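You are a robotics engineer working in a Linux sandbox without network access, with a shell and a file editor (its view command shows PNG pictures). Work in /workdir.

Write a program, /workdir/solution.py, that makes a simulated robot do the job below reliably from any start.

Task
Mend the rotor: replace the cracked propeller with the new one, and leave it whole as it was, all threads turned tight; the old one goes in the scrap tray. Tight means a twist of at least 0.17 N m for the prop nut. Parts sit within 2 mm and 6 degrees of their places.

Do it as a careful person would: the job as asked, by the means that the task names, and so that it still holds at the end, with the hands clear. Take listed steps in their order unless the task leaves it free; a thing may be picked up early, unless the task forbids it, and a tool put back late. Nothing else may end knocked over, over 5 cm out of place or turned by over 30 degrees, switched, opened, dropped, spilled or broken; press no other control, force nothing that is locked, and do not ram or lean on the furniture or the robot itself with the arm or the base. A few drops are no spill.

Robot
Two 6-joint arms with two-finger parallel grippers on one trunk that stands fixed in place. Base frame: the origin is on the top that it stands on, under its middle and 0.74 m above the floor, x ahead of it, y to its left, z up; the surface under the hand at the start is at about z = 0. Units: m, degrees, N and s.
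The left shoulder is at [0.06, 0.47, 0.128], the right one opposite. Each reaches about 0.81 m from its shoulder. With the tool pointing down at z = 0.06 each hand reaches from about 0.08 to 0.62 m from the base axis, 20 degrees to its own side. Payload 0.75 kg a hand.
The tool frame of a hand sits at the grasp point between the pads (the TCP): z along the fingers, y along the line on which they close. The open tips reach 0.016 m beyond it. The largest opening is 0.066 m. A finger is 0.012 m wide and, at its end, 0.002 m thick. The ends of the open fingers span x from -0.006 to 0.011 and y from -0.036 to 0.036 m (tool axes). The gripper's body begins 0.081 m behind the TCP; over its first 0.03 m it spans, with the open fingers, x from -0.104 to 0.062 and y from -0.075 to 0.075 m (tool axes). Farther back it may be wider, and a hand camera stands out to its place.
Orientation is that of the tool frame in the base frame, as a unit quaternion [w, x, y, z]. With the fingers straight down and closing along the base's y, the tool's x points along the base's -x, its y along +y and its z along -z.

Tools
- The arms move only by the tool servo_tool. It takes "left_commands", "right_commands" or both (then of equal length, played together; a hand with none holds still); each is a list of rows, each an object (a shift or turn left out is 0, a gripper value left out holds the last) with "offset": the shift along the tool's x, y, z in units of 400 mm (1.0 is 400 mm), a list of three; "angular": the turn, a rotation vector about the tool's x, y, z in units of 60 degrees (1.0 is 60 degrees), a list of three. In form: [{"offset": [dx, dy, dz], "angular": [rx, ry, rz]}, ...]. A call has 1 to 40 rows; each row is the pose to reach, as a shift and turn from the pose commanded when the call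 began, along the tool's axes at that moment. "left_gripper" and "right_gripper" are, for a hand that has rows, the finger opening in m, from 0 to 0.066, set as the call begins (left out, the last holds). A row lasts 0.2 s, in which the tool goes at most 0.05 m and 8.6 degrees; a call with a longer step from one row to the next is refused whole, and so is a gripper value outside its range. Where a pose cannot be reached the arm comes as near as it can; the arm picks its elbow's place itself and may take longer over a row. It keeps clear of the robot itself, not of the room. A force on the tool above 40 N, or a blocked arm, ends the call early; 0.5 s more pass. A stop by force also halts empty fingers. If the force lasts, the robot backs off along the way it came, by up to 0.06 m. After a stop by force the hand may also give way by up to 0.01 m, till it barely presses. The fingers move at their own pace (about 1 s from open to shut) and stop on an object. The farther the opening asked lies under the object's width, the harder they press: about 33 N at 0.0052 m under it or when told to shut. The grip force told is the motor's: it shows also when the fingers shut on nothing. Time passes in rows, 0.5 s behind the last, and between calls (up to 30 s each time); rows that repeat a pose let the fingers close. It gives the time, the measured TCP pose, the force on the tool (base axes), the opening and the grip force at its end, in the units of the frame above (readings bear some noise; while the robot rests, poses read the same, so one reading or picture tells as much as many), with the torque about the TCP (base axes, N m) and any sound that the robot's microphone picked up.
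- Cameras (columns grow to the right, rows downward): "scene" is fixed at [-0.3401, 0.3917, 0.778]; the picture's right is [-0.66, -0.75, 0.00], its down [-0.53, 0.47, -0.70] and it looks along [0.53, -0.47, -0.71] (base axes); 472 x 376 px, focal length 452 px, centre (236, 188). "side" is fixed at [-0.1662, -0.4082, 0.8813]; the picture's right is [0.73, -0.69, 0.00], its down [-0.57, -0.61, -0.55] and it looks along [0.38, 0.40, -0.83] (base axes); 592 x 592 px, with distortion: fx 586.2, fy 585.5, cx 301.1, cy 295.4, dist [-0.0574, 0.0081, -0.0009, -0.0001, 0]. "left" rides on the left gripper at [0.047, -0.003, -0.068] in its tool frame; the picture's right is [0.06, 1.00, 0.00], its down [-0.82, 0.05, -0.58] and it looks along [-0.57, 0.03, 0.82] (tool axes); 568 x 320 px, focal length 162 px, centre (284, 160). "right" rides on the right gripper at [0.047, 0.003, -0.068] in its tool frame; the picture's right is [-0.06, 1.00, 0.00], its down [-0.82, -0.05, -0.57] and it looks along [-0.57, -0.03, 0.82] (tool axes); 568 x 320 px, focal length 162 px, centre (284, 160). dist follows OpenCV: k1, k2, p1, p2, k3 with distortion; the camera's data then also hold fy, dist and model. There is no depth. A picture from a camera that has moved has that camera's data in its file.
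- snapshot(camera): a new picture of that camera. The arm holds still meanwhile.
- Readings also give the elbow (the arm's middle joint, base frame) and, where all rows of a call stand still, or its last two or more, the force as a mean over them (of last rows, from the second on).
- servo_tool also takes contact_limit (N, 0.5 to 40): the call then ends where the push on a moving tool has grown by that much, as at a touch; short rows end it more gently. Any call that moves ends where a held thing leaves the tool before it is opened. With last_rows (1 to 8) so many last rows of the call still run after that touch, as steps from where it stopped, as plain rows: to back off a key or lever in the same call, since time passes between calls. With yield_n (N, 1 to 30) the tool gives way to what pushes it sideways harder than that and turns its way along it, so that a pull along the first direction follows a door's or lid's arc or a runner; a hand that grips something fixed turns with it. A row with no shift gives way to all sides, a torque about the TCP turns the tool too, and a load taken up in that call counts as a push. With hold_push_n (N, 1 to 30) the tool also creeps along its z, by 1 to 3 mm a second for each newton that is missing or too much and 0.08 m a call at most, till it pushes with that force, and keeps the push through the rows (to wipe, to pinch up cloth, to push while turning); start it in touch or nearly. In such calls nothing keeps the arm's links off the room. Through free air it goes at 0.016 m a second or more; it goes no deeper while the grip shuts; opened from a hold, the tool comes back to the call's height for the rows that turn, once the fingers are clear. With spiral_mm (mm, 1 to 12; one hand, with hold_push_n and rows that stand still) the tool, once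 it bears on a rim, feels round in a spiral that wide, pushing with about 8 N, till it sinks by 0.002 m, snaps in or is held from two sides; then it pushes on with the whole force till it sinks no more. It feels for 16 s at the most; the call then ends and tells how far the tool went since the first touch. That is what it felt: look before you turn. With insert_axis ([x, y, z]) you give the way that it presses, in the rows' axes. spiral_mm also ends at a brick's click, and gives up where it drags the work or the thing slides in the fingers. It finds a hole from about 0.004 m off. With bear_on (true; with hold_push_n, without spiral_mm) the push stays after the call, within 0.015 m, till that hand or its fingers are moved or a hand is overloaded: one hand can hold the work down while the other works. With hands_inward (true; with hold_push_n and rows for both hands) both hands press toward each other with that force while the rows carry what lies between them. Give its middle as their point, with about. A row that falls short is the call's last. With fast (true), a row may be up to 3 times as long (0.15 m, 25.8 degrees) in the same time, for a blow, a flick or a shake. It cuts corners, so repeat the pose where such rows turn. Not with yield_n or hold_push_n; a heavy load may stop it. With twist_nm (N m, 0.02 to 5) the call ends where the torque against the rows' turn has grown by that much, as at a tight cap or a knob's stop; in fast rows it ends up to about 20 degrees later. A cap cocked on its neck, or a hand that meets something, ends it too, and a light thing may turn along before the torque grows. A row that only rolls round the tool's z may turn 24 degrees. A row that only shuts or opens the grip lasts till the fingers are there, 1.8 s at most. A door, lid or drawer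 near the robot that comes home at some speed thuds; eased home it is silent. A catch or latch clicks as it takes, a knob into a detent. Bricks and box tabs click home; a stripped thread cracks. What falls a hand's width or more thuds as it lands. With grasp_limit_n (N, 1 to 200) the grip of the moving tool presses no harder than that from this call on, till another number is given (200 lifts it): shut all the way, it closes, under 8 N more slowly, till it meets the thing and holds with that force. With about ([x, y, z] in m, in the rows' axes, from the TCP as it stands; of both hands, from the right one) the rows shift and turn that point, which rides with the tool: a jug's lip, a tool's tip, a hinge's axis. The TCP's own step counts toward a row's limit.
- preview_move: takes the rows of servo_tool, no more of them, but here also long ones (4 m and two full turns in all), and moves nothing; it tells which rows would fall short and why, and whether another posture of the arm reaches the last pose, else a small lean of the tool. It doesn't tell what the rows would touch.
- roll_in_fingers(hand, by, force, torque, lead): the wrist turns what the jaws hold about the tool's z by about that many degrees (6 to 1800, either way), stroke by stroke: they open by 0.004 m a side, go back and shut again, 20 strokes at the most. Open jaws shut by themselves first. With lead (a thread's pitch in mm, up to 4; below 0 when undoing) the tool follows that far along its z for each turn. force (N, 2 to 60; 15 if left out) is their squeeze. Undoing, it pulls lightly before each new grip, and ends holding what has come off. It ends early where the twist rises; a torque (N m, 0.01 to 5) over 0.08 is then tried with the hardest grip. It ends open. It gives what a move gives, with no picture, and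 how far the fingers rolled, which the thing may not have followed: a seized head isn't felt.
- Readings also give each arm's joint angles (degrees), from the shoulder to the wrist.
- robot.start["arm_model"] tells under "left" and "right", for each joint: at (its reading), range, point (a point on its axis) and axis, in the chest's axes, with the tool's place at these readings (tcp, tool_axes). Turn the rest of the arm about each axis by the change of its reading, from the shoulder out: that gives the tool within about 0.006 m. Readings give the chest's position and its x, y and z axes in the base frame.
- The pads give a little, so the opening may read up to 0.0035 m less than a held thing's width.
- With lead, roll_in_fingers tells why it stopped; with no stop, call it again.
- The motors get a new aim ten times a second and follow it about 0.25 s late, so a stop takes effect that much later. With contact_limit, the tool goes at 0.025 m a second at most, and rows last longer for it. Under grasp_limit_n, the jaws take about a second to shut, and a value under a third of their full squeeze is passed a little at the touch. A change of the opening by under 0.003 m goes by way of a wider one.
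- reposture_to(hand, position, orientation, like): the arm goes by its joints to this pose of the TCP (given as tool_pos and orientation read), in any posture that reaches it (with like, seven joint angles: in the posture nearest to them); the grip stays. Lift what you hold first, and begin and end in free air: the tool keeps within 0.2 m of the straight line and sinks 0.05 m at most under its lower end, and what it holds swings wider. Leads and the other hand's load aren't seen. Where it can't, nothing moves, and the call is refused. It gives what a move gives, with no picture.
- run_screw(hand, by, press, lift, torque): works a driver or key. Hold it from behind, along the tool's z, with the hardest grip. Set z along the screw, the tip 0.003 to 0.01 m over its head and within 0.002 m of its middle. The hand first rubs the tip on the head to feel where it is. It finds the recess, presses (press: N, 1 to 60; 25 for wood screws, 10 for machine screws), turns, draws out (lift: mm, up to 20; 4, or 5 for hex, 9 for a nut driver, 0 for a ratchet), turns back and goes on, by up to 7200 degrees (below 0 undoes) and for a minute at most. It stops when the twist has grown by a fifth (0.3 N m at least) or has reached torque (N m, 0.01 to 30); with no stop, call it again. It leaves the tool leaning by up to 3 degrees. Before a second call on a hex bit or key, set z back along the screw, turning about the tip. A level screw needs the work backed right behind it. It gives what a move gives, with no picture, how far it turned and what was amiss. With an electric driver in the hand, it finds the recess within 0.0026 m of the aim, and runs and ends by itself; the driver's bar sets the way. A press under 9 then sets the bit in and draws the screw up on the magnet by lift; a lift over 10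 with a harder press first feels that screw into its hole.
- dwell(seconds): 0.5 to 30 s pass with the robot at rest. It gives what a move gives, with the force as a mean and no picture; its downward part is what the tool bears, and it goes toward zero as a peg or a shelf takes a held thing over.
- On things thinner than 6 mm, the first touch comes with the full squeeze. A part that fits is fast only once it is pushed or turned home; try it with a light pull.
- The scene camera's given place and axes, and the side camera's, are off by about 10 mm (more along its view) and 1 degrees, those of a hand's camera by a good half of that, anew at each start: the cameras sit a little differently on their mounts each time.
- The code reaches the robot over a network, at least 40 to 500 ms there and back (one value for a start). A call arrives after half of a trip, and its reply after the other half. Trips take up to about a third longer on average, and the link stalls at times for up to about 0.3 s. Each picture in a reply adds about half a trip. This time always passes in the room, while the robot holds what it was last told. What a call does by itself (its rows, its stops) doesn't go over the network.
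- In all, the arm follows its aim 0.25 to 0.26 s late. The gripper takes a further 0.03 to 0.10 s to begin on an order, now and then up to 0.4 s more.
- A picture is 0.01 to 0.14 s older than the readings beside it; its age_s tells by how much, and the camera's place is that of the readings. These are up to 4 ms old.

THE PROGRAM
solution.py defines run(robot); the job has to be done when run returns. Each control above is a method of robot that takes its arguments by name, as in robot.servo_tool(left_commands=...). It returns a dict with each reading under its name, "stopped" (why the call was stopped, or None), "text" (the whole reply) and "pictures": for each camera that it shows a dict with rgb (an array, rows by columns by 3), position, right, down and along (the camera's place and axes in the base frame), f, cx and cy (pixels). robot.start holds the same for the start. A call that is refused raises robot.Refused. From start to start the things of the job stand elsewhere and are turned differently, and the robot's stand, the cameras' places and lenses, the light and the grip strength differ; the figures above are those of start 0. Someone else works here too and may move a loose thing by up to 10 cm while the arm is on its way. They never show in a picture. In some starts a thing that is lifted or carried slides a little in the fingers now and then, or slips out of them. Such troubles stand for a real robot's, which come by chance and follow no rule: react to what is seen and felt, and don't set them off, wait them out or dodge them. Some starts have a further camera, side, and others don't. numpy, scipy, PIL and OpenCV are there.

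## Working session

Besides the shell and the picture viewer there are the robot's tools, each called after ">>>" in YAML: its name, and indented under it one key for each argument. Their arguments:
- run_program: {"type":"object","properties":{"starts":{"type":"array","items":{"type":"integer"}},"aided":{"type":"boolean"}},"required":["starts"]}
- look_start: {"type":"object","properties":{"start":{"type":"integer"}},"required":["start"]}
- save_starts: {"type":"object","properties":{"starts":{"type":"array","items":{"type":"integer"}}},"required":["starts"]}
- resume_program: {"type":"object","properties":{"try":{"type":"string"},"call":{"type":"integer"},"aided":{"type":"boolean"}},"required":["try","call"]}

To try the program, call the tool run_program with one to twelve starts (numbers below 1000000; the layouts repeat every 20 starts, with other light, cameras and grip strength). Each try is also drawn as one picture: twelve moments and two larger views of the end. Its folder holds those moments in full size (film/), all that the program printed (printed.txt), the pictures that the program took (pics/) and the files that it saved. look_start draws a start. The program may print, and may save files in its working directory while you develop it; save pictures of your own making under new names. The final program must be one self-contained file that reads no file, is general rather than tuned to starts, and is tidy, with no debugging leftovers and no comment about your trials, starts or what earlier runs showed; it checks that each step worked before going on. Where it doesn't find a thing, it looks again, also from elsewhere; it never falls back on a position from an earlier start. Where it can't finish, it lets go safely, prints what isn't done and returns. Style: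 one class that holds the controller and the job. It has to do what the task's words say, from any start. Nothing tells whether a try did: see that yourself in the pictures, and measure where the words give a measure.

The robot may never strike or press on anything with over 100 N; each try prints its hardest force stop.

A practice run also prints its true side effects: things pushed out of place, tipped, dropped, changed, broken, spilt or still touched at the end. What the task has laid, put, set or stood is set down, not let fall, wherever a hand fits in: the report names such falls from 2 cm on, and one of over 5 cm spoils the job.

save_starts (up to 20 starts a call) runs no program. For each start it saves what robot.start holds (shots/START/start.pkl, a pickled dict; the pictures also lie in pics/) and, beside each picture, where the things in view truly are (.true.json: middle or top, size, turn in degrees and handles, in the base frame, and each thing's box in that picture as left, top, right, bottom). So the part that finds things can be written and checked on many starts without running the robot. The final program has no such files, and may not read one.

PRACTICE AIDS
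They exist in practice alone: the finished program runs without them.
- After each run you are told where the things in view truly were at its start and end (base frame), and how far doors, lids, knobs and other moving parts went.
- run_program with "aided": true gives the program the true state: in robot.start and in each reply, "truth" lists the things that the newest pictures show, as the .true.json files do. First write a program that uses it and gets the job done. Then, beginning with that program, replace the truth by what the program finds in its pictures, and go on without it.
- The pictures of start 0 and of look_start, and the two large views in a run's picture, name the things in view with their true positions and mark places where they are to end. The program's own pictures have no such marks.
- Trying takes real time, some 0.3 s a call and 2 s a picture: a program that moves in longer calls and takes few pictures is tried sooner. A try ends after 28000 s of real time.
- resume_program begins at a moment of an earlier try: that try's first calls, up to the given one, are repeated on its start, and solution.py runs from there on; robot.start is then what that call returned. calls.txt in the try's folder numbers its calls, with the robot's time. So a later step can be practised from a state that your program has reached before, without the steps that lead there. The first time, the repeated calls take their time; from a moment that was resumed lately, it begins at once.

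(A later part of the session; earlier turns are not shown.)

>>> run_program:
  starts: [0,2,4,5,6,7,8,9,10,11]
  aided: true

```text
start 0: the program ran to its end; ended at 608 s after 374 calls; force stops 1, the hardest at 40 N; side effects: none; picture: runs/020_start0/film.png
truly, at the start (base frame, m): new propeller middle [0.142, -0.246, 0.007], turned -161.0 degrees; prop washer middle [0.2, 0.01, 0.13], turned -90.0 degrees; prop nut middle [0.2, 0.01, 0.144], turned -90.0 degrees; cracked propeller middle [0.2, 0.01, 0.119], turned -90.0 degrees; scrap tray top [0.255, 0.26, 0.004], turned -90.0 degrees; leaflet middle [0.494, -0.093, 0.133], turned -84.0 degrees; scrap tray middle [0.255, 0.26, 0.014], turned -90.0 degrees; peg board middle [0.23, -0.23, 0.008], turned -90.0 degrees
truly, at the end (base frame, m): new propeller middle [0.2, 0.01, 0.119], turned -90.0 degrees; prop washer middle [0.2, 0.01, 0.13], turned -105.0 degrees; prop nut middle [0.2, 0.01, 0.144], turned -76.0 degrees; cracked propeller middle [0.254, 0.26, 0.011], turned 0.0 degrees; scrap tray top [0.255, 0.26, 0.004], turned -90.0 degrees; scrap tray middle [0.255, 0.26, 0.014], turned -90.0 degrees; peg board middle [0.23, -0.23, 0.008], turned -90.0 degrees; leaflet middle [0.494, -0.093, 0.133], turned -84.0 degrees

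start 2: the program ran to its end; ended at 646 s after 373 calls; force stops 0; side effects: none; picture: runs/020_start2/film.png
truly, at the start (base frame, m): new propeller middle [0.12, -0.27, 0.007], turned 61.0 degrees; prop washer middle [0.3, -0.04, 0.13], turned -90.0 degrees; prop nut middle [0.3, -0.04, 0.144], turned -90.0 degrees; cracked propeller middle [0.3, -0.04, 0.119], turned -90.0 degrees; scrap tray top [0.355, 0.21, 0.004], turned -90.0 degrees; peg board middle [0.192, -0.231, 0.008], turned -66.0 degrees; leaflet middle [0.567, -0.2, 0.133], turned -77.0 degrees; scrap tray middle [0.355, 0.21, 0.014], turned -90.0 degrees
truly, at the end (base frame, m): new propeller middle [0.3, -0.04, 0.119], turned 89.0 degrees; prop washer middle [0.3, -0.04, 0.13], turned -101.0 degrees; prop nut middle [0.3, -0.04, 0.144], turned -48.0 degrees; cracked propeller middle [0.35, 0.216, 0.011], turned -1.0 degrees; scrap tray top [0.348, 0.22, 0.004], turned -90.0 degrees; peg board middle [0.192, -0.231, 0.008], turned -66.0 degrees; scrap tray middle [0.348, 0.22, 0.014], turned -90.0 degrees; leaflet middle [0.567, -0.2, 0.133], turned -77.0 degrees

start 4: the program ran to its end; ended at 545 s after 374 calls; force stops 0; side effects: none; picture: runs/020_start4/film.png
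truly, at the start (base frame, m): new propeller middle [0.253, -0.274, 0.012], turned -136.0 degrees; prop washer middle [0.3, 0.06, 0.13], turned -90.0 degrees; prop nut middle [0.3, 0.06, 0.144], turned -90.0 degrees; cracked propeller middle [0.3, 0.06, 0.119], turned -90.0 degrees; scrap tray top [0.355, 0.31, 0.004], turned -90.0 degrees; peg board middle [0.311, -0.202, 0.008], turned -107.0 degrees; scrap tray middle [0.355, 0.31, 0.014], turned -90.0 degrees; leaflet middle [0.661, 0.139, 0.133], turned -91.0 degrees
truly, at the end (base frame, m): new propeller middle [0.3, 0.06, 0.119], turned -91.0 degrees; prop washer middle [0.3, 0.06, 0.13], turned -91.0 degrees; prop nut middle [0.3, 0.06, 0.144], turned -50.0 degrees; cracked propeller middle [0.357, 0.309, 0.011], turned -1.0 degrees; scrap tray top [0.355, 0.31, 0.004], turned -90.0 degrees; scrap tray middle [0.355, 0.31, 0.014], turned -90.0 degrees; peg board middle [0.315, -0.204, 0.008], turned -105.0 degrees

start 5: the program ran to its end; ended at 567 s after 382 calls; force stops 0; side effects: none; picture: runs/020_start5/film.png
truly, at the start (base frame, m): new propeller middle [0.312, -0.189, 0.007], turned -53.0 degrees; prop washer middle [0.2, -0.04, 0.13], turned -90.0 degrees; prop nut middle [0.2, -0.04, 0.144], turned -90.0 degrees; cracked propeller middle [0.2, -0.04, 0.119], turned -90.0 degrees; scrap tray top [0.255, 0.21, 0.004], turned -90.0 degrees; scrap tray middle [0.255, 0.21, 0.014], turned -90.0 degrees; peg board middle [0.23, -0.28, 0.008], turned -90.0 degrees; leaflet middle [0.523, -0.225, 0.133], turned -90.0 degrees
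truly, at the end (base frame, m): new propeller middle [0.2, -0.04, 0.119], turned 90.0 degrees; prop washer middle [0.2, -0.04, 0.13], turned -105.0 degrees; prop nut middle [0.2, -0.04, 0.144], turned -66.0 degrees; cracked propeller middle [0.258, 0.21, 0.011], turned 0.0 degrees; scrap tray top [0.255, 0.21, 0.004], turned -90.0 degrees; peg board middle [0.23, -0.28, 0.008], turned -90.0 degrees; scrap tray middle [0.255, 0.21, 0.014], turned -90.0 degrees; leaflet middle [0.523, -0.225, 0.133], turned -90.0 degrees

start 6: the program ran to its end; ended at 512 s after 371 calls; force stops 0; side effects: none; picture: runs/020_start6/film.png
truly, at the start (base frame, m): new propeller middle [0.228, -0.335, 0.013], turned 33.0 degrees; prop washer middle [0.25, 0.01, 0.13], turned -90.0 degrees; prop nut middle [0.25, 0.01, 0.144], turned -90.0 degrees; cracked propeller middle [0.25, 0.01, 0.119], turned -90.0 degrees; scrap tray top [0.305, 0.26, 0.004], turned -90.0 degrees; scrap tray middle [0.305, 0.26, 0.014], turned -90.0 degrees; peg board middle [0.169, -0.296, 0.008], turned -66.0 degrees; leaflet middle [0.586, -0.087, 0.133], turned -91.0 degrees
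truly, at the end (base frame, m): new propeller middle [0.25, 0.01, 0.119], turned 89.0 degrees; prop washer middle [0.25, 0.01, 0.13], turned -101.0 degrees; prop nut middle [0.25, 0.01, 0.144], turned -68.0 degrees; cracked propeller middle [0.303, 0.26, 0.011], turned 0.0 degrees; scrap tray top [0.304, 0.262, 0.004], turned -90.0 degrees; peg board middle [0.169, -0.304, 0.008], turned -67.0 degrees; scrap tray middle [0.304, 0.262, 0.014], turned -90.0 degrees

start 7: the program ran to its end; ended at 1284 s after 926 calls; force stops 0; side effects: none; picture: runs/020_start7/film.png
truly, at the start (base frame, m): new propeller middle [0.158, -0.248, 0.013], turned -64.0 degrees; prop washer middle [0.2, -0.04, 0.13], turned -90.0 degrees; prop nut middle [0.2, -0.04, 0.144], turned -90.0 degrees; cracked propeller middle [0.2, -0.04, 0.119], turned -90.0 degrees; scrap tray top [0.255, 0.21, 0.004], turned -90.0 degrees; leaflet middle [0.467, -0.16, 0.133], turned -95.0 degrees; scrap tray middle [0.255, 0.21, 0.014], turned -90.0 degrees; peg board middle [0.148, -0.301, 0.008], turned -106.0 degrees
truly, at the end (base frame, m): new propeller middle [0.159, -0.251, 0.008], turned -66.0 degrees; prop washer middle [0.323, 0.021, 0.005], turned -2.0 degrees; prop nut middle [0.32, 0.082, 0.01], turned 137.0 degrees; cracked propeller middle [0.259, 0.22, 0.011], turned 2.0 degrees; scrap tray top [0.253, 0.218, 0.004], turned -90.0 degrees; peg board middle [0.163, -0.366, 0.008], turned -110.0 degrees; leaflet middle [0.467, -0.16, 0.133], turned -95.0 degrees; scrap tray middle [0.253, 0.218, 0.014], turned -90.0 degrees
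Traceback (most recent call last):
  File "solution.py", line 1039, in run
    job.run()
    ~~~~~~~^^
  File "solution.py", line 992, in run
    raise RuntimeError('gave up')
RuntimeError: gave up

start 8: the program ran to its end; ended at 596 s after 361 calls; force stops 0; side effects: none; picture: runs/020_start8/film.png
truly, at the start (base frame, m): new propeller middle [0.228, -0.301, 0.012], turned 91.0 degrees; prop washer middle [0.25, 0.01, 0.13], turned -90.0 degrees; prop nut middle [0.25, 0.01, 0.144], turned -90.0 degrees; cracked propeller middle [0.25, 0.01, 0.119], turned -90.0 degrees; scrap tray top [0.305, 0.26, 0.004], turned -90.0 degrees; leaflet middle [0.511, -0.127, 0.133], turned -101.0 degrees; peg board middle [0.231, -0.214, 0.008], turned -84.0 degrees; scrap tray middle [0.305, 0.26, 0.014], turned -90.0 degrees
truly, at the end (base frame, m): new propeller middle [0.25, 0.01, 0.119], turned 90.0 degrees; prop washer middle [0.25, 0.01, 0.13], turned -92.0 degrees; prop nut middle [0.25, 0.01, 0.144], turned -65.0 degrees; cracked propeller middle [0.305, 0.267, 0.011], turned 1.0 degrees; scrap tray top [0.304, 0.268, 0.004], turned -90.0 degrees; scrap tray middle [0.304, 0.268, 0.014], turned -90.0 degrees; peg board middle [0.237, -0.215, 0.008], turned -84.0 degrees; leaflet middle [0.511, -0.127, 0.133], turned -101.0 degrees

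start 9: the program ran to its end; ended at 677 s after 434 calls; force stops 0; side effects: none; picture: runs/020_start9/film.png
truly, at the start (base frame, m): new propeller middle [0.177, -0.235, 0.013], turned 177.0 degrees; prop washer middle [0.2, 0.01, 0.13], turned -90.0 degrees; prop nut middle [0.2, 0.01, 0.144], turned -90.0 degrees; cracked propeller middle [0.2, 0.01, 0.119], turned -90.0 degrees; scrap tray top [0.255, 0.26, 0.004], turned -90.0 degrees; leaflet middle [0.487, -0.137, 0.133], turned -89.0 degrees; scrap tray middle [0.255, 0.26, 0.014], turned -90.0 degrees; peg board middle [0.154, -0.162, 0.008], turned -72.0 degrees
truly, at the end (base frame, m): new propeller middle [0.2, 0.01, 0.119], turned -90.0 degrees; prop washer middle [0.2, 0.01, 0.13], turned 69.0 degrees; prop nut middle [0.2, 0.01, 0.144], turned -100.0 degrees; cracked propeller middle [0.252, 0.258, 0.011], turned -2.0 degrees; scrap tray top [0.255, 0.26, 0.004], turned -90.0 degrees; scrap tray middle [0.255, 0.26, 0.014], turned -90.0 degrees; peg board middle [0.152, -0.174, 0.008], turned -72.0 degrees; leaflet middle [0.487, -0.137, 0.133], turned -89.0 degrees

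start 10: the program ran to its end; ended at 603 s after 402 calls; force stops 0; side effects: none; picture: runs/020_start10/film.png
truly, at the start (base frame, m): new propeller middle [0.233, -0.239, 0.013], turned -176.0 degrees; prop washer middle [0.3, -0.04, 0.13], turned -90.0 degrees; prop nut middle [0.3, -0.04, 0.144], turned -90.0 degrees; cracked propeller middle [0.3, -0.04, 0.119], turned -90.0 degrees; scrap tray top [0.355, 0.21, 0.004], turned -90.0 degrees; peg board middle [0.279, -0.205, 0.008], turned -95.0 degrees; scrap tray middle [0.355, 0.21, 0.014], turned -90.0 degrees; leaflet middle [0.586, -0.113, 0.133], turned -79.0 degrees
truly, at the end (base frame, m): new propeller middle [0.3, -0.04, 0.119], turned 90.0 degrees; prop washer middle [0.3, -0.04, 0.13], turned -87.0 degrees; prop nut middle [0.3, -0.04, 0.144], turned -51.0 degrees; cracked propeller middle [0.35, 0.229, 0.011], turned 2.0 degrees; scrap tray top [0.347, 0.221, 0.004], turned -90.0 degrees; scrap tray middle [0.347, 0.221, 0.014], turned -90.0 degrees; peg board middle [0.275, -0.205, 0.008], turned -96.0 degrees

start 11: the program ran to its end; ended at 527 s after 373 calls; force stops 0; side effects: none; picture: runs/020_start11/film.png
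truly, at the start (base frame, m): new propeller middle [0.148, -0.304, 0.007], turned 148.0 degrees; prop washer middle [0.25, 0.01, 0.13], turned -90.0 degrees; prop nut middle [0.25, 0.01, 0.144], turned -90.0 degrees; cracked propeller middle [0.25, 0.01, 0.119], turned -90.0 degrees; scrap tray top [0.305, 0.26, 0.004], turned -90.0 degrees; peg board middle [0.28, -0.23, 0.008], turned -90.0 degrees; leaflet middle [0.514, -0.09, 0.133], turned -101.0 degrees; scrap tray middle [0.305, 0.26, 0.014], turned -90.0 degrees
truly, at the end (base frame, m): new propeller middle [0.25, 0.01, 0.119], turned -90.0 degrees; prop washer middle [0.25, 0.01, 0.13], turned -89.0 degrees; prop nut middle [0.25, 0.01, 0.144], turned -56.0 degrees; cracked propeller middle [0.307, 0.263, 0.011], turned -1.0 degrees; scrap tray top [0.305, 0.26, 0.004], turned -90.0 degrees; scrap tray middle [0.305, 0.26, 0.014], turned -90.0 degrees; peg board middle [0.28, -0.23, 0.008], turned -90.0 degrees
```

```bash
cd /workdir; for s in 0 2 4 5 6 7 8 9 10 11; do echo "--- $s"; grep -E "MISHAP|TEXT|STOP|UNSETTLED|SPIRAL|WIGGLED|twists" runs/020_start$s/log.txt | grep -v "torque grew" | cut -c1-250 | head -24; done
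```

```text
--- 0
   [189] TEXT stopped in row 1 (right hand): the force on the tool passed its limit at 40 N (the readings are from after the stop); the commanded pose is now the measured one
[217 340s]   WIGGLED [ -0.13  -0.15 114.18  -0.22  -0.15   0.2 ] F [ 0. -1. 11.] Tz 0.05 w 31.6 j6 -14.7 true(200,10,119 y-90 t0) v040
[219 347s]   WIGGLED [ -0.13   0.19 113.77  -0.06  -0.16   0.2 ] F [ 0. -2. 10.] Tz 0.10 w 31.8 j6 -14.7 true(200,10,119 y-90 t0) v041
[364 595s]   twists [0.2  0.22 0.26 0.28 0.3  0.33 0.34 0.34] true(200,10,144 y-76 t0)
--- 2
[224 381s]   WIGGLED [ -0.07   0.64 112.35  -0.34   0.09   0.65] F [-0. -1.  9.] Tz 0.13 w 31.9 j6 -28.2 true(300,-40,119 y89 t0) v041
[363 631s]   twists [0.25 0.28 0.29 0.35 0.36 0.33] true(300,-40,144 y-48 t0)
--- 4
[213 305s]   WIGGLED [ -1.83  -0.33 115.07   0.22   0.06   0.26] F [-4. -8. 10.] Tz 0.21 w 32.0 j6 -23.9 true(300,60,122 y-90 t1) v040
[215 311s]   WIGGLED [ -1.82  -0.37 114.97   0.06   0.03   0.42] F [-0. -1. 15.] Tz 0.18 w 32.0 j6 -24.0 true(300,60,122 y-90 t1) v041
[364 534s]   twists [0.18 0.24 0.22 0.27 0.29 0.35 0.31 0.33] true(300,60,144 y-50 t0)
--- 5
[213 311s]   WIGGLED [  0.32   0.32 133.04   0.38  -0.19   0.54] F [-1. -5.  3.] Tz 0.03 w 31.8 j6 -24.5 true(200,-40,140 y90 t6) v040
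[215 317s]   WIGGLED [  0.56   1.06 111.03   0.46  -0.42   0.71] F [ 0. -1. 13.] Tz 0.16 w 31.8 j6 -24.6 true(200,-40,119 y90 t0) v041
[373 555s]   twists [0.21 0.27 0.3  0.35 0.36 0.36] true(200,-40,144 y-66 t0)
--- 6
[361 500s]   twists [0.24 0.23 0.27 0.35 0.35 0.39] true(250,10,144 y-68 t0)
--- 7
[234 344s]   UNSETTLED right 7.2/31.2/1.4 1.9/21.2/0.3 1.9/8.3/0.3 0.9/5.4/0.7 2.2/5.2/1.1 F [ 2. -8. 31.] Tz 0.23 w 46.4 j6 119.8
[339 488s] MISHAP the new propeller cannot be gripped well [ 169.3  -275.1    49.8   -88.26 -136.57  -14.54] true(161,-256,12 y-67 t7)
[544 765s] MISHAP the new propeller cannot be gripped well [ 171.6  -279.3    50.3   -84.41 -132.88  -19.7 ] true(166,-249,11 y-63 t16)
[759 1056s] MISHAP the new propeller cannot be gripped well [ 171.9  -267.1    64.    -89.49 -141.54  -11.5 ] true(164,-248,7 y-70 t3)
[925 1283s] MISHAP the new propeller cannot be gripped well [ 166.2  -263.5    51.7   -91.61 -145.65   -7.11] true(159,-251,8 y-66 t4)
--- 8
[351 582s]   twists [0.2  0.22 0.25 0.28 0.31 0.33 0.36] true(250,10,144 y-66 t0)
--- 9
[424 663s]   twists [0.13 0.16 0.32 0.35 0.37] true(200,10,144 y-100 t0)
--- 10
[134 224s]   UNSETTLED left 0.0/-54.0/0.9 0.3/-50.6/0.7 1.4/-36.8/0.5 1.4/-36.8/0.6 1.3/-36.8/0.6 1.3/-36.8/0.8 1.2/-36.8/1.1 F [ -6.  12. -25.] Tz -0.11 w 7.7 j6 -30.0
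[134 224s] MISHAP the cracked propeller does not come off [300.9  -42.8  142.9  124.49 116.85 -15.17] true(300,-40,119 y-91 t0)
[394 592s]   twists [0.14 0.2  0.21 0.25 0.27 0.25 0.26 0.12 0.23 0.26 0.32 0.36 0.3  0.38 0.37 0.36] true(300,-40,144 y-51 t0)
--- 11
[363 514s]   twists [0.22 0.24 0.24 0.3  0.36 0.37 0.36] true(250,10,144 y-56 t0)
```

```bash
cd /workdir; sed -n '/fit_part new/,$p' runs/020_start7/log.txt | cut -c1-230 | head -90
```

```text
[161 243s] ===== fit_part new propeller
[163 247s] rest left [  1.8   -0.5  -10.5    0.36   1.2   -0.36]
[166 251s] stand right v030 [203.73 -39.2  134.21   0.16  -0.01  -1.19] 0.95 [0.   0.   0.   0.84 0.   1.   0.   1.  ]
[169 255s] spot new propeller v031 [ 162.58 -247.31   -0.24   -0.32    0.1    24.29] 0.80 true(158,-248,13 y-64 t0)
[169 255s]   approach new propeller 23.99 [ 165.09 -252.76   14.19   17.9     8.25   -0.    -65.74]
[172 262s] part new propeller v032 [ 156.88 -250.32    2.76   -3.05    0.37 -154.8 ] 0.89 [1.   1.   1.   0.   0.   0.88 1.   0.78] true(158,-248,13 y-64 t0)
[172 262s]   approach new propeller 20.01 [ 159.73 -255.11   17.58   13.38    8.55   -0.    -65.1 ]
[174 263s] part new propeller v033 [ 158.1  -250.48    2.65   -3.05    0.32 -154.58] 0.90 [1.   1.   1.   0.   0.   0.86 1.   0.81] true(158,-248,13 y-64 t0)
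[179 268s]   settle right 10.8/35.2/0.6 4.4/25.4/0.2 2.1/13.0/0.5 0.3/3.6/0.3 0.9/1.1/0.1
[181 272s]   seized new propeller [-0.46  1.55  2.13  1.3  -0.57 -0.1 ] F [1. 0. 8.] Tz 0.11 w 31.4 j6 102.7
[184 275s]   settle right 5.7/-19.2/1.2 7.2/-18.3/1.3 3.5/-9.8/0.6 0.6/-3.6/0.3
[186 276s] grip new propeller v034 [-0.21 -0.36 -0.54  0.02  1.54  0.5 ] 0.85 [1.   0.88 0.88 0.   0.   0.7  0.98 0.72] depth 10.5 true(160,-252,29 y-64 t1)
[186 276s]   approach new propeller 4.11 [ 162.31 -258.66   21.55   14.22    7.24   -0.    -64.73]
[186 276s]   approach new propeller 4.11 [ 162.31 -258.66   21.55   14.22    7.24   -0.    -64.73]
[187 277s]   settle right 0.6/-10.1/1.1 1.6/-4.1/0.5
[188 282s] pressed new propeller [ 165.22 -250.24   13.66    0.19    0.34 -154.31] F [ 1. -0.  3.] Tz 0.08 w 31.4 j6 104.2
[192 286s]   settle right 12.6/-43.2/1.2 6.1/-41.0/1.0 2.6/-31.1/0.5 0.6/-21.6/0.2
[195 292s] spot new propeller v035 [ 171.79 -247.23    1.51   -2.97   -0.53   21.41] 0.84 true(166,-247,14 y-68 t6)
[195 292s]   approach new propeller 18.95 [ 173.47 -251.48   16.67   11.16    4.4    -0.    -68.59]
[198 298s] part new propeller v036 [ 167.78 -250.45    3.31   -3.63   -8.34 -157.88] 0.93 [1.   0.92 1.   0.   0.   0.9  0.98 0.88] true(166,-247,14 y-68 t6)
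[198 298s]   approach new propeller 25.88 [ 170.4  -254.46   18.19   12.3     8.75   -0.    -68.75]
[200 300s] part new propeller v037 [ 167.36 -250.58    3.42   -2.68   -7.88 -157.49] 0.93 [1.   0.92 1.   0.   0.   0.86 1.   0.88] true(166,-247,14 y-68 t6)
[206 306s]   settle right 9.7/30.5/1.9 3.1/20.7/0.4 1.0/9.9/0.4 1.0/2.7/0.2 1.0/0.9/0.2 0.7/-0.6/0.6
[208 310s]   seized new propeller [-0.07  0.99  1.32  1.32 -0.42  0.24] F [-1.  2.  5.] Tz 0.01 w 31.8 j6 105.1
[211 312s]   settle right 5.5/-19.2/1.2 5.4/-18.8/1.3 2.1/-11.3/0.8 0.3/-3.2/0.3
[213 313s] grip new propeller v038 [-0.23  2.38 -0.16 -1.81  2.07 -5.82] 0.84 [0.94 0.79 0.88 0.   0.   0.62 0.98 0.73] depth 12.3 true(171,-254,30 y-73 t5)
[213 313s]   approach new propeller 4.34 [ 161.97 -256.9    20.04   15.79   11.26   -0.    -58.28]
[213 313s]   approach new propeller 4.34 [ 161.97 -256.9    20.04   15.79   11.26   -0.    -58.28]
[216 316s]   settle right 11.1/-8.1/9.9 5.6/-0.6/3.1 2.9/1.0/1.1 0.8/0.4/0.7
[217 321s] pressed new propeller [ 161.79 -253.96   15.35    0.14   -0.41 -154.35] F [ 0. -0.  3.] Tz 0.10 w 31.8 j6 91.5
[221 325s]   settle right 14.8/-42.5/1.2 7.2/-40.9/0.9 2.4/-31.3/0.8 0.5/-21.7/0.3
[224 331s] spot new propeller v039 [ 158.47 -255.16    1.09   -0.44    1.52   19.22] 0.83 true(154,-255,13 y-69 t0)
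[224 331s]   approach new propeller 14.89 [ 160.36 -259.32   16.43    8.76    4.69   -0.    -70.91]
[227 338s] part new propeller v040 [ 155.97 -257.02    2.25   -1.5     0.43 -159.99] 0.90 [1.   1.   1.   0.   0.   0.98 1.   0.74] true(154,-255,13 y-69 t0)
[227 338s]   approach new propeller 14.57 [ 157.83 -261.38   17.55    9.51    4.51   -0.    -70.08]
[229 339s] part new propeller v041 [ 155.94 -257.14    2.48   -1.67    0.43 -159.77] 0.87 [1.   1.   1.   0.   0.   0.93 1.   0.68] true(154,-255,13 y-69 t0)
[234 344s]   UNSETTLED right 7.2/31.2/1.4 1.9/21.2/0.3 1.9/8.3/0.3 0.9/5.4/0.7 2.2/5.2/1.1 F [ 2. -8. 31.] Tz 0.23 w 46.4 j6 119.8
[236 348s]   seized new propeller [-2.05 -1.62  9.73  0.99 -0.31  0.08] F [0. 2. 5.] Tz -0.02 w 31.4 j6 120.9
[239 351s]   settle right 3.9/-19.6/1.2 5.1/-17.8/1.2 0.8/-9.8/0.5 0.2/-2.7/0.3
[241 351s] grip new propeller v042 [-0.08 -0.55 -0.23  0.07  0.79  0.77] 0.88 [1.   0.96 1.   0.   0.   0.82 1.   0.74] depth 2.8 true(153,-259,30 y-69 t1)
[241 351s]   approach new propeller 8.96 [ 163.77 -261.76   28.69   14.28    6.96   -0.    -64.78]
[241 351s]   approach new propeller 8.96 [ 163.77 -261.76   28.69   14.28    6.96   -0.    -64.78]
[243 353s]   settle right 7.8/-7.9/6.9 2.4/-1.9/2.2 0.3/0.2/0.4
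[244 358s] pressed new propeller [ 163.68 -251.03   16.14   -1.1     6.86 -154.55] F [1. 0. 4.] Tz 0.07 w 31.4 j6 106.2
[248 362s]   settle right 12.3/-43.3/1.2 5.7/-40.2/0.9 1.8/-30.6/0.7 1.1/-20.8/0.3
[251 368s] spot new propeller v043 [ 165.41 -249.74    0.86   -4.21   -0.3    21.09] 0.88 true(161,-249,13 y-68 t6)
[251 368s]   approach new propeller 24.23 [ 167.33 -254.37   15.67   14.6     6.13   -0.    -68.98]
[254 375s] part new propeller v044 [ 161.   -252.33    2.62   -8.08   -8.24 -157.82] 0.86 [0.83 0.92 0.83 0.   0.   0.92 0.89 0.81] true(161,-249,13 y-68 t6)
[254 375s]   approach new propeller 27.55 [ 164.41 -256.22   17.37   11.85   11.76   -0.    -69.37]
[256 376s] part new propeller v045 [ 161.16 -252.95    2.71   -5.62   -7.9  -157.54] 0.85 [0.95 0.92 0.83 0.   0.   0.78 1.   0.75] true(161,-249,13 y-68 t6)
[260 381s]   settle right 12.4/30.6/2.9 4.1/20.0/1.0 1.1/8.0/0.3 0.4/1.5/0.2
[262 384s]   seized new propeller [-2.58  0.76  0.69  1.03 -0.1  -0.36] F [ 1. -0. 16.] Tz 0.06 w 31.8 j6 105.0
[265 387s]   settle right 5.8/-19.2/1.2 5.4/-18.4/1.1 2.3/-9.3/0.6 1.1/-2.5/0.4
[267 388s] grip new propeller v046 [-0.21 -3.28 -0.21 -2.64  1.78 -1.27] 0.81 [1.   0.92 0.62 0.   0.   0.64 0.99 0.66] depth 11.3 true(162,-252,30 y-69 t5)
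[267 388s]   approach new propeller 4.51 [ 163.87 -261.16   19.6    15.76    9.42   -0.    -63.39]
[267 388s]   approach new propeller 4.51 [ 163.87 -261.16   19.6    15.76    9.42   -0.    -63.39]
[269 390s]   settle right 2.4/-8.1/6.2 3.2/0.5/1.9 0.8/-0.8/0.6
[270 395s] pressed new propeller [ 161.93 -253.16   13.36    0.22   -0.33 -154.56] F [-0.  0.  3.] Tz 0.05 w 31.8 j6 98.0
[274 398s]   settle right 14.0/-42.8/1.2 5.3/-40.6/0.9 1.1/-31.9/0.6 0.6/-21.5/0.2
[277 404s] spot new propeller v047 [ 164.52 -251.95    1.58   -3.29    0.68   21.26] 0.88 true(160,-251,13 y-68 t6)
[277 404s]   approach new propeller 19.64 [ 166.48 -256.06   16.75   10.65    5.48   -0.    -68.9 ]
[280 411s] part new propeller v048 [ 160.9  -254.66    1.8    -9.31   -7.95 -157.76] 0.91 [1.   1.   0.92 0.   0.   0.92 0.95 0.85] true(160,-251,13 y-68 t6)
[280 411s]   approach new propeller 22.96 [ 164.32 -257.85   16.93    7.21   10.89   -0.    -69.17]
[282 413s] part new propeller v049 [ 160.83 -255.12    2.47   -6.97   -7.44 -157.53] 0.90 [1.   0.92 1.   0.   0.   0.89 1.   0.8 ] true(160,-251,13 y-68 t6)
[287 418s]   settle right 11.0/30.9/2.8 5.2/19.4/1.1 0.5/7.7/0.5 0.4/2.5/0.1 0.2/0.6/0.2
[289 422s]   seized new propeller [-1.27  1.26  0.65  1.36 -0.22  0.15] F [-1. -2. 15.] Tz 0.05 w 32.2 j6 112.0
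[292 425s]   settle right 4.5/-19.5/1.2 5.3/-18.9/0.8 2.3/-10.7/1.1 0.2/-2.7/0.5
[294 426s] grip new propeller v050 [-0.23 -1.85  0.3  -1.67  2.24 -1.18] 0.84 [1.   0.94 0.88 0.   0.   0.63 0.99 0.69] depth 12.3 true(162,-253,31 y-69 t6)
[294 426s]   approach new propeller 4.61 [ 163.1  -259.47   19.46   12.22    7.99   -0.    -62.91]
[294 426s]   approach new propeller 4.61 [ 163.1  -259.47   19.46   12.22    7.99   -0.    -62.91]
[296 428s]   settle right 3.5/-7.1/6.9 4.1/-1.0/2.4 0.3/0.3/0.2
[297 432s] pressed new propeller [ 161.83 -253.63   14.63    0.11   -0.08 -154.19] F [ 1. -0.  4.] Tz 0.06 w 32.2 j6 105.0
[301 436s]   settle right 11.2/-43.6/1.2 5.4/-39.5/1.0 2.1/-30.9/0.3 1.4/-20.5/0.3
[304 442s] spot new propeller v051 [ 168.01 -249.22   -0.22   -3.57   -0.85   21.92] 0.87 true(163,-249,12 y-67 t6)
[304 442s]   approach new propeller 24.01 [ 169.9  -254.     14.54   15.23    5.97   -0.    -68.04]
[307 449s] part new propeller v052 [ 162.98 -251.72    3.03   -4.49   -6.36 -157.19] 0.91 [1.   1.   0.92 0.   0.   0.94 0.95 0.86] true(163,-249,12 y-67 t6)
[307 449s]   approach new propeller 26.08 [ 165.89 -256.03   17.76   13.44    9.82   -0.    -68.06]
[309 450s] part new propeller v053 [ 162.88 -252.65    2.16   -6.98   -7.79 -156.63] 0.89 [1.   1.   1.   0.   0.   0.89 0.95 0.82] true(163,-249,12 y-67 t6)
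[314 455s]   settle right 10.9/34.8/1.3 4.9/23.9/0.5 0.7/10.5/0.5 1.7/1.9/0.6 0.6/0.4/0.1
[316 459s]   seized new propeller [-0.32  0.69  0.99  0.85 -0.15 -0.45] F [ 0. -2. 13.] Tz 0.11 w 32.0 j6 103.1
[319 462s]   settle right 5.9/-19.1/1.2 6.1/-17.9/1.4 2.4/-9.4/0.6 1.1/-3.7/0.1
[322 464s] grip new propeller v054 [-0.11 -1.09  0.12 -0.99  0.65  1.02] 0.59 [0.43 0.5  0.5  0.   0.   0.37 0.81 0.48] depth 11.6 true(176,-263,85 y-65 t7)
[322 464s]   approach new propeller 3.99 [ 163.07 -260.65   19.43   17.92    8.37   -0.    -65.56]
[322 464s]   approach new propeller 3.99 [ 163.07 -260.65   19.43   17.92    8.37   -0.    -65.56]
[324 467s] grip new propeller v055 [ 0.03  0.01  0.01  0.07 -0.28  0.  ] 0.57 [0.36 0.35 0.5  0.   0.   0.17 0.82 0.49] depth 11.6 true(179,-261,162 y-65 t7)
[326 469s] grip new propeller v056 [-0.01 -0.03  0.13 -0.09 -0.06  0.01] 0.58 [0.35 0.41 0.38 0.   0.   0.36 0.84 0.45] depth 11.7 true(193,-236,183 y-65 t6)
[328 471s] grip new propeller v057 [-0.07 -0.09  0.29 -0.12  0.53 -0.01] 0.55 [0.36 0.3  0.5  0.   0.   0.38 0.8  0.42] depth 12.0 true(195,-233,181 y-63 t1)
[330 473s] grip new propeller v058 [ 0.04  0.12 -0.46  0.22 -0.07  0.01] 0.56 [0.42 0.36 0.5  0.   0.   0.39 0.83 0.4 ] depth 11.6 true(157,-254,168 y-63 t1)
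[332 476s] grip new propeller v059 [ 0.01 -0.14  0.16 -0.05 -0.21  0.01] 0.63 [0.56 0.98 0.88 0.   0.   0.28 0.9  0.45] depth 11.7 true(159,-254,60 y-64 t1)
[332 476s]   approach new propeller 3.94 [ 163.11 -260.78   19.28   17.99    8.3    -0.    -65.56]
```

View /workdir/runs/020_start7/film.png

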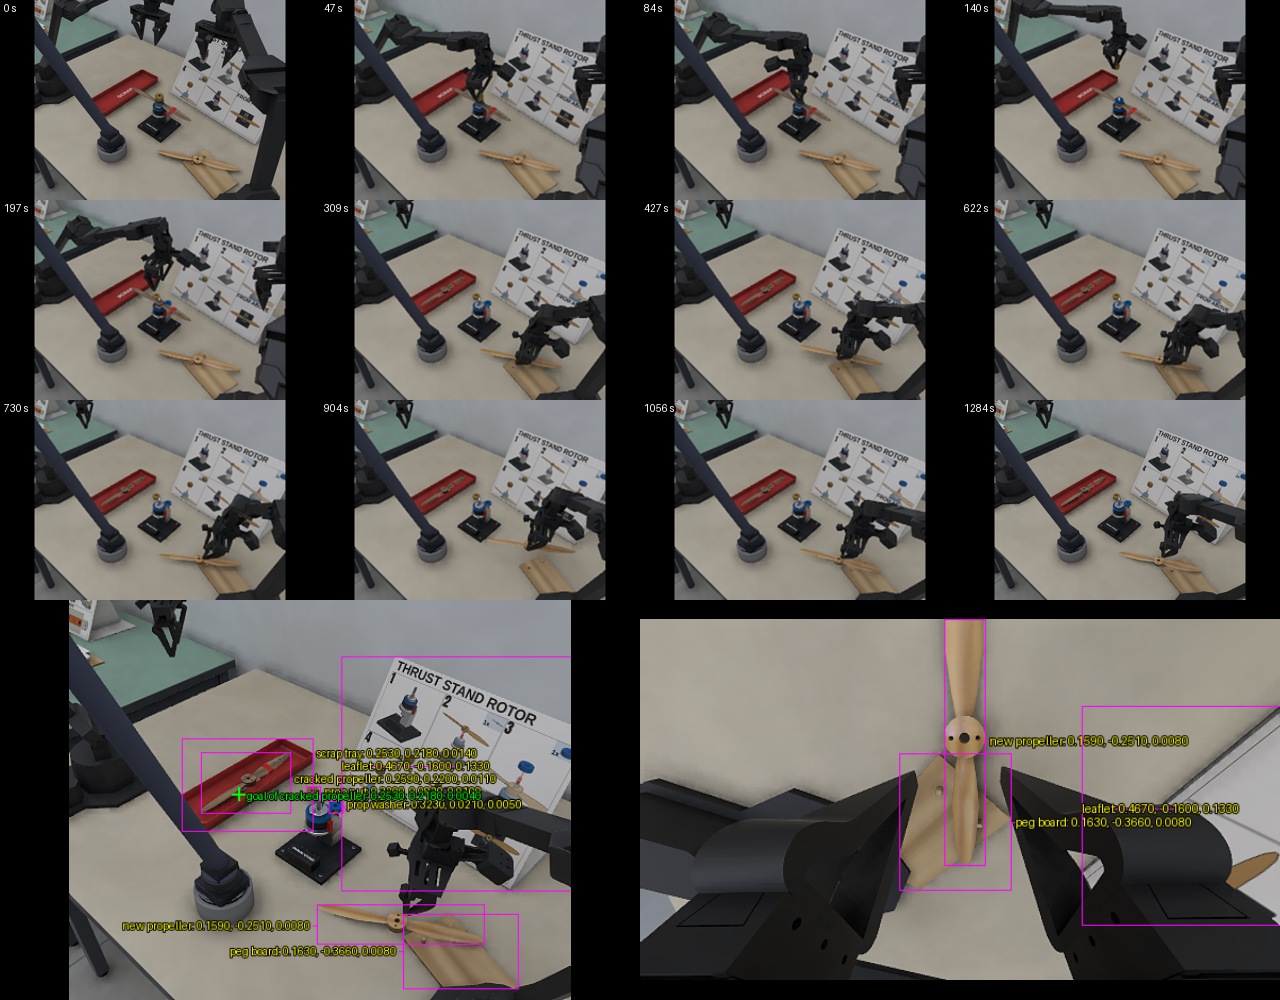

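```bash
cd /workdir; sed -n '/scrap_propeller/,/fit_part new/p' runs/020_start10/log.txt | cut -c1-230; echo; sed -n '/fit_part new/,/fit_part prop w/p' runs/020_start0/log.txt | cut -c1-230
```

```text
[116 196s] ===== scrap_propeller cracked propeller
[118 202s] rest right [ 2.3   2.2  -2.1  -0.33  0.89  0.56]
[121 206s] stand left v020 [301.06 -43.61 138.32   0.31   0.32  -3.45] 0.85 [0.   0.   0.   0.81 0.67 0.97 0.   0.   0.81 0.   0.93 0.   1.  ]
[121 206s] inspect cracked propeller v020 [  0.03  -0.07 111.98  -0.16  -0.41  -0.05] 0.84 [1.   1.   0.   0.   0.83 0.69 0.98] true(300,-40,119 y-90 t0)
[125 212s]   settle left 2.1/22.6/0.6 0.6/9.9/0.1 0.6/3.3/0.1 0.9/1.2/0.1
[126 214s]   light cracked propeller [ 0.05  0.27  5.82  1.03  0.51 -0.1 ] F [  6. -14.   2.] Tz -0.02 w 32.4 j6 -30.1
[128 218s]   seized cracked propeller [-0.75  0.27 -1.08 -0.36 -0.01  0.05] F [ 4. -7.  8.] Tz 0.01 w 31.8 j6 -30.2
[134 224s]   UNSETTLED left 0.0/-54.0/0.9 0.3/-50.6/0.7 1.4/-36.8/0.5 1.4/-36.8/0.6 1.3/-36.8/0.6 1.3/-36.8/0.8 1.2/-36.8/1.1 F [ -6.  12. -25.] Tz -0.11 w 7.7 j6 -30.0
[134 224s] lifted cracked propeller [ -0.51   1.69 129.2    1.07  -3.27 179.65] F [ -6.  12. -25.] Tz -0.11 w 7.7 j6 -30.0 true(300,-40,119 y-91 t0)
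[134 224s] MISHAP the cracked propeller does not come off [300.9  -42.8  142.9  124.49 116.85 -15.17] true(300,-40,119 y-91 t0)
[137 228s]   settle left 7.4/-29.1/1.2 2.8/-23.8/0.3 0.8/-13.1/0.2
[141 232s] stand left v021 [300.63 -43.76 138.21  -0.28  -0.23  -3.4 ] 0.70 [0.   0.   0.   0.63 0.   0.8  0.   0.72]
[141 232s] inspect cracked propeller v021 [  0.03   0.02 112.19  -0.06  -0.29  -0.83] 0.83 [1.   1.   0.   0.   0.77 0.71 1.  ] true(300,-40,119 y-91 t0)
[141 232s] ===== scrap_propeller cracked propeller
[143 234s] stand left v022 [300.67 -43.69 138.74  -0.09   0.14  -4.28] 0.85 [0.   0.   0.   0.79 0.68 0.98 0.   0.   0.97 0.   0.88 0.   0.92]
[143 234s] inspect cracked propeller v022 [  0.05   0.03 111.88  -0.02  -0.36  -0.01] 0.81 [1.   1.   0.   0.   0.75 0.68 0.98] true(300,-40,119 y-91 t0)
[150 242s]   settle left 0.7/21.4/0.5 0.9/10.8/0.3 1.0/1.5/0.2 1.2/0.5/0.2 1.2/0.6/0.2 1.2/0.5/0.1 0.9/-0.9/0.2
[151 244s]   light cracked propeller [-0.09  0.4   4.13  0.71  0.14 -0.12] F [ 4. -6. -1.] Tz -0.03 w 32.3 j6 -31.0
[153 248s]   seized cracked propeller [-0.59 -0.3  -1.17 -0.7  -0.52  0.13] F [ 0. -3.  3.] Tz -0.04 w 31.6 j6 -31.0
[160 255s]   settle left 0.0/-54.1/1.1 0.4/-48.4/0.6 0.5/-38.6/0.2 0.8/-32.3/0.3 0.3/-23.6/0.5 0.5/-16.8/0.5 1.4/-10.3/0.3 0.9/-5.9/0.4
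[160 255s] lifted cracked propeller [ -1.41   0.06 160.09   0.25  -0.78 179.78] F [-4.  9. -2.] Tz 0.03 w 31.6 j6 -30.6 true(298,-40,167 y-91 t1)
[161 255s] grip cracked propeller v023 [-0.04 -0.06 -2.34  0.11  0.45 -0.44] 0.83 [1.   1.   1.   0.   0.   0.57 0.   0.87] depth 11.8 true(298,-40,167 y-91 t1)
[163 256s] grip cracked propeller v024 [-0.    0.01 -0.02  0.01  0.05  0.01] 0.86 [1.   1.   1.   0.   0.   0.64 0.   0.9 ] depth 11.8 true(298,-39,175 y-91 t1)
[165 261s] grip cracked propeller v025 [-0.01 -0.   -0.03 -0.06  0.03  0.  ] 0.91 [1.   1.   1.   0.   0.   0.91 0.   0.85] depth 11.7 true(372,227,182 y-90 t1)
[167 263s] grip cracked propeller v026 [-0.01  0.01 -0.01  0.01  0.06  0.01] 0.93 [1.  1.  1.  0.  0.  0.9 0.  0.9] depth 11.7 true(370,228,193 y-89 t2)
[169 264s] grip cracked propeller v027 [-0.    0.   -0.   -0.    0.02 -0.  ] 0.90 [1.   1.   1.   0.   0.   0.86 0.   0.85] depth 11.7 true(372,227,186 y-88 t1)
[170 264s] tray v028 [357.41 213.36  -5.2    0.53  -0.03  -4.99] 0.95
[170 264s]   approach cracked propeller 1.11 [358.26 213.33  16.5   -1.25 -15.53   0.    -4.42]
[172 266s] grip cracked propeller v029 [ 0.01 -0.    0.01  0.    0.01  0.  ] 0.91 [1.   1.   1.   0.   0.   0.86 0.   0.87] depth 11.7 true(355,216,195 y-88 t2)
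[174 270s] grip cracked propeller v030 [ 0.   -0.18  0.05 -0.08  0.3  -0.01] 0.85 [1.   1.   1.   0.   0.   0.57 0.   0.89] depth 11.8 true(352,216,176 y0 t2)
[176 272s] grip cracked propeller v031 [ 0.   -0.03  0.02 -0.01  0.06  0.02] 0.84 [1.   1.   1.   0.   0.   0.57 0.   0.88] depth 11.8 true(352,217,165 y0 t1)
[178 275s] grip cracked propeller v032 [ 0.01 -1.24  1.09 -0.37  0.05  0.03] 0.44 [1.   1.   1.   0.   0.   0.04 0.   0.33] depth 13.2 true(353,220,53 y2 t1)
[178 275s]   approach cracked propeller 1.33 [359.58 213.36  15.34  -1.71 -15.95   0.    -4.41]
[180 277s]   settle left 1.3/27.9/1.2 0.8/16.3/0.5 1.1/4.5/0.2
[181 282s] pressed cracked propeller [358.98 210.54   7.72   0.32  -1.64 -94.94] F [ 2. -0.  4.] Tz -0.04 w 31.6 j6 63.0
[186 287s]   settle left 13.4/-43.0/1.2 4.4/-42.8/0.9 3.0/-34.8/1.4 1.7/-24.9/0.4 2.7/-17.2/0.3
[186 287s] ===== fit_part new propeller

[168 268s] ===== fit_part new propeller
[170 272s] rest left [ -0.6   -1.3  -12.2    0.33   1.92  -0.38]
[173 277s] stand right v030 [197.84  17.63 134.01   0.01   0.03   0.85] 0.98 [0.   0.   0.   0.95 0.   1.   0.   0.99]
[176 282s] spot new propeller v031 [ 143.76 -238.33   -3.69    1.74   -3.85  109.92] 0.88 true(142,-246,7 y-161 t3)
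[176 282s]   approach new propeller 3.11 [ 146.39 -238.3    12.38    3.54   -0.67    0.     19.96]
[179 286s] part new propeller v032 [ 143.02 -241.43   -0.97    2.47   -0.81  -69.26] 0.85 [1.   1.   1.   0.   0.   0.8  0.98 0.71] true(142,-246,7 y-161 t3)
[179 286s]   approach new propeller 1.83 [ 145.28 -240.78   15.14    1.48   -1.94    0.     20.73]
[181 288s] part new propeller v033 [ 142.59 -240.98   -1.21    1.98   -1.22  -68.91] 0.85 [1.   1.   1.   0.   0.   0.82 0.94 0.72] true(142,-246,7 y-161 t3)
[187 294s]   settle right 1.8/37.6/0.8 0.9/27.0/0.2 0.5/15.2/0.3 0.6/4.5/0.3 1.0/1.8/0.4 0.7/-0.5/0.3
   [189] TEXT stopped in row 1 (right hand): the force on the tool passed its limit at 40 N (the readings are from after the stop); the commanded pose is now the measured one
[189 298s]   seized new propeller [ 0.47 -1.35 -0.2   1.01 -0.79 -0.14] F [0. 0. 1.] Tz -0.03 w 38.1 j6 59.8
[196 305s]   settle right 5.3/3.2/1.3 1.8/4.2/0.3 1.4/4.3/0.7 3.3/3.4/1.2 2.1/0.8/0.8 0.2/-1.5/0.5
[198 309s]   seized new propeller [ 0.47  1.85 -0.5   1.05 -0.43 -0.13] F [-1. -1. 16.] Tz -0.02 w 31.9 j6 59.4
[201 312s]   settle right 1.1/-20.0/1.2 5.7/-19.3/1.0 2.2/-12.7/1.0 0.7/-4.2/0.5
[203 312s] grip new propeller v034 [-0.11 -0.58 -0.28 -0.26  0.85  0.04] 0.80 [1.   1.   0.88 0.   0.   0.85 1.   0.62] depth 13.3 true(141,-244,25 y-162 t2)
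[205 316s] grip new propeller v035 [-0.04  0.01  0.07  0.03  0.31  0.02] 0.71 [0.82 1.   0.88 0.   0.   0.12 0.95 0.72] depth 13.4 true(141,-244,158 y-160 t1)
[207 318s] grip new propeller v036 [-0.    0.16 -0.23  0.03  0.12 -0.01] 0.66 [0.82 1.   0.88 0.   0.   0.1  0.68 0.73] depth 13.2 true(192,-249,179 y-160 t2)
[209 322s] grip new propeller v037 [ 0.03 -0.15  0.18  0.21 -0.26 -0.03] 0.74 [0.82 1.   0.88 0.   0.   0.25 0.65 0.85] depth 13.4 true(197,-251,179 y-90 t1)
[211 327s] grip new propeller v038 [-0.02 -0.32  0.39 -0.37  0.04  0.02] 0.71 [0.82 1.   0.75 0.   0.   0.55 0.97 0.59] depth 13.8 true(202,10,166 y-90 t1)
[213 330s]   settle right 1.9/5.8/0.5 1.4/4.4/0.6 0.4/0.6/0.3
[213 330s]   over [  0.19   0.03 154.62  -0.63   0.42  -0.18] true(201,11,160 y-90 t1)
[215 334s]   pushed [  0.04  -0.79 114.73  -0.72   0.18  -0.18] F [1. 3. 8.] Tz 0.01 w 31.9 j6 -14.5 true(200,10,119 y-90 t0) v039
[217 340s]   WIGGLED [ -0.13  -0.15 114.18  -0.22  -0.15   0.2 ] F [ 0. -1. 11.] Tz 0.05 w 31.6 j6 -14.7 true(200,10,119 y-90 t0) v040
[219 347s]   WIGGLED [ -0.13   0.19 113.77  -0.06  -0.16   0.2 ] F [ 0. -2. 10.] Tz 0.10 w 31.8 j6 -14.7 true(200,10,119 y-90 t0) v041
[225 353s]   settle right 1.4/-45.0/1.2 6.6/-45.1/1.1 6.5/-35.8/1.0 2.3/-31.1/0.7 0.5/-25.3/0.6 1.1/-15.6/0.3
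[227 354s] stand right v042 [197.63  17.45 133.76  -0.04  -0.22   0.8 ] 0.87 [0.   0.   0.   0.77 0.95 0.66 0.   0.   0.91 0.   1.   0.   1.  ]
[227 354s] inspect new propeller v042 [ -0.06  -0.12 112.3    0.17   0.11  -0.  ] 0.83 [1.   1.   0.   0.   0.78 0.96 0.66] true(200,10,119 y-90 t0)
[227 354s] ===== fit_part prop washer
```

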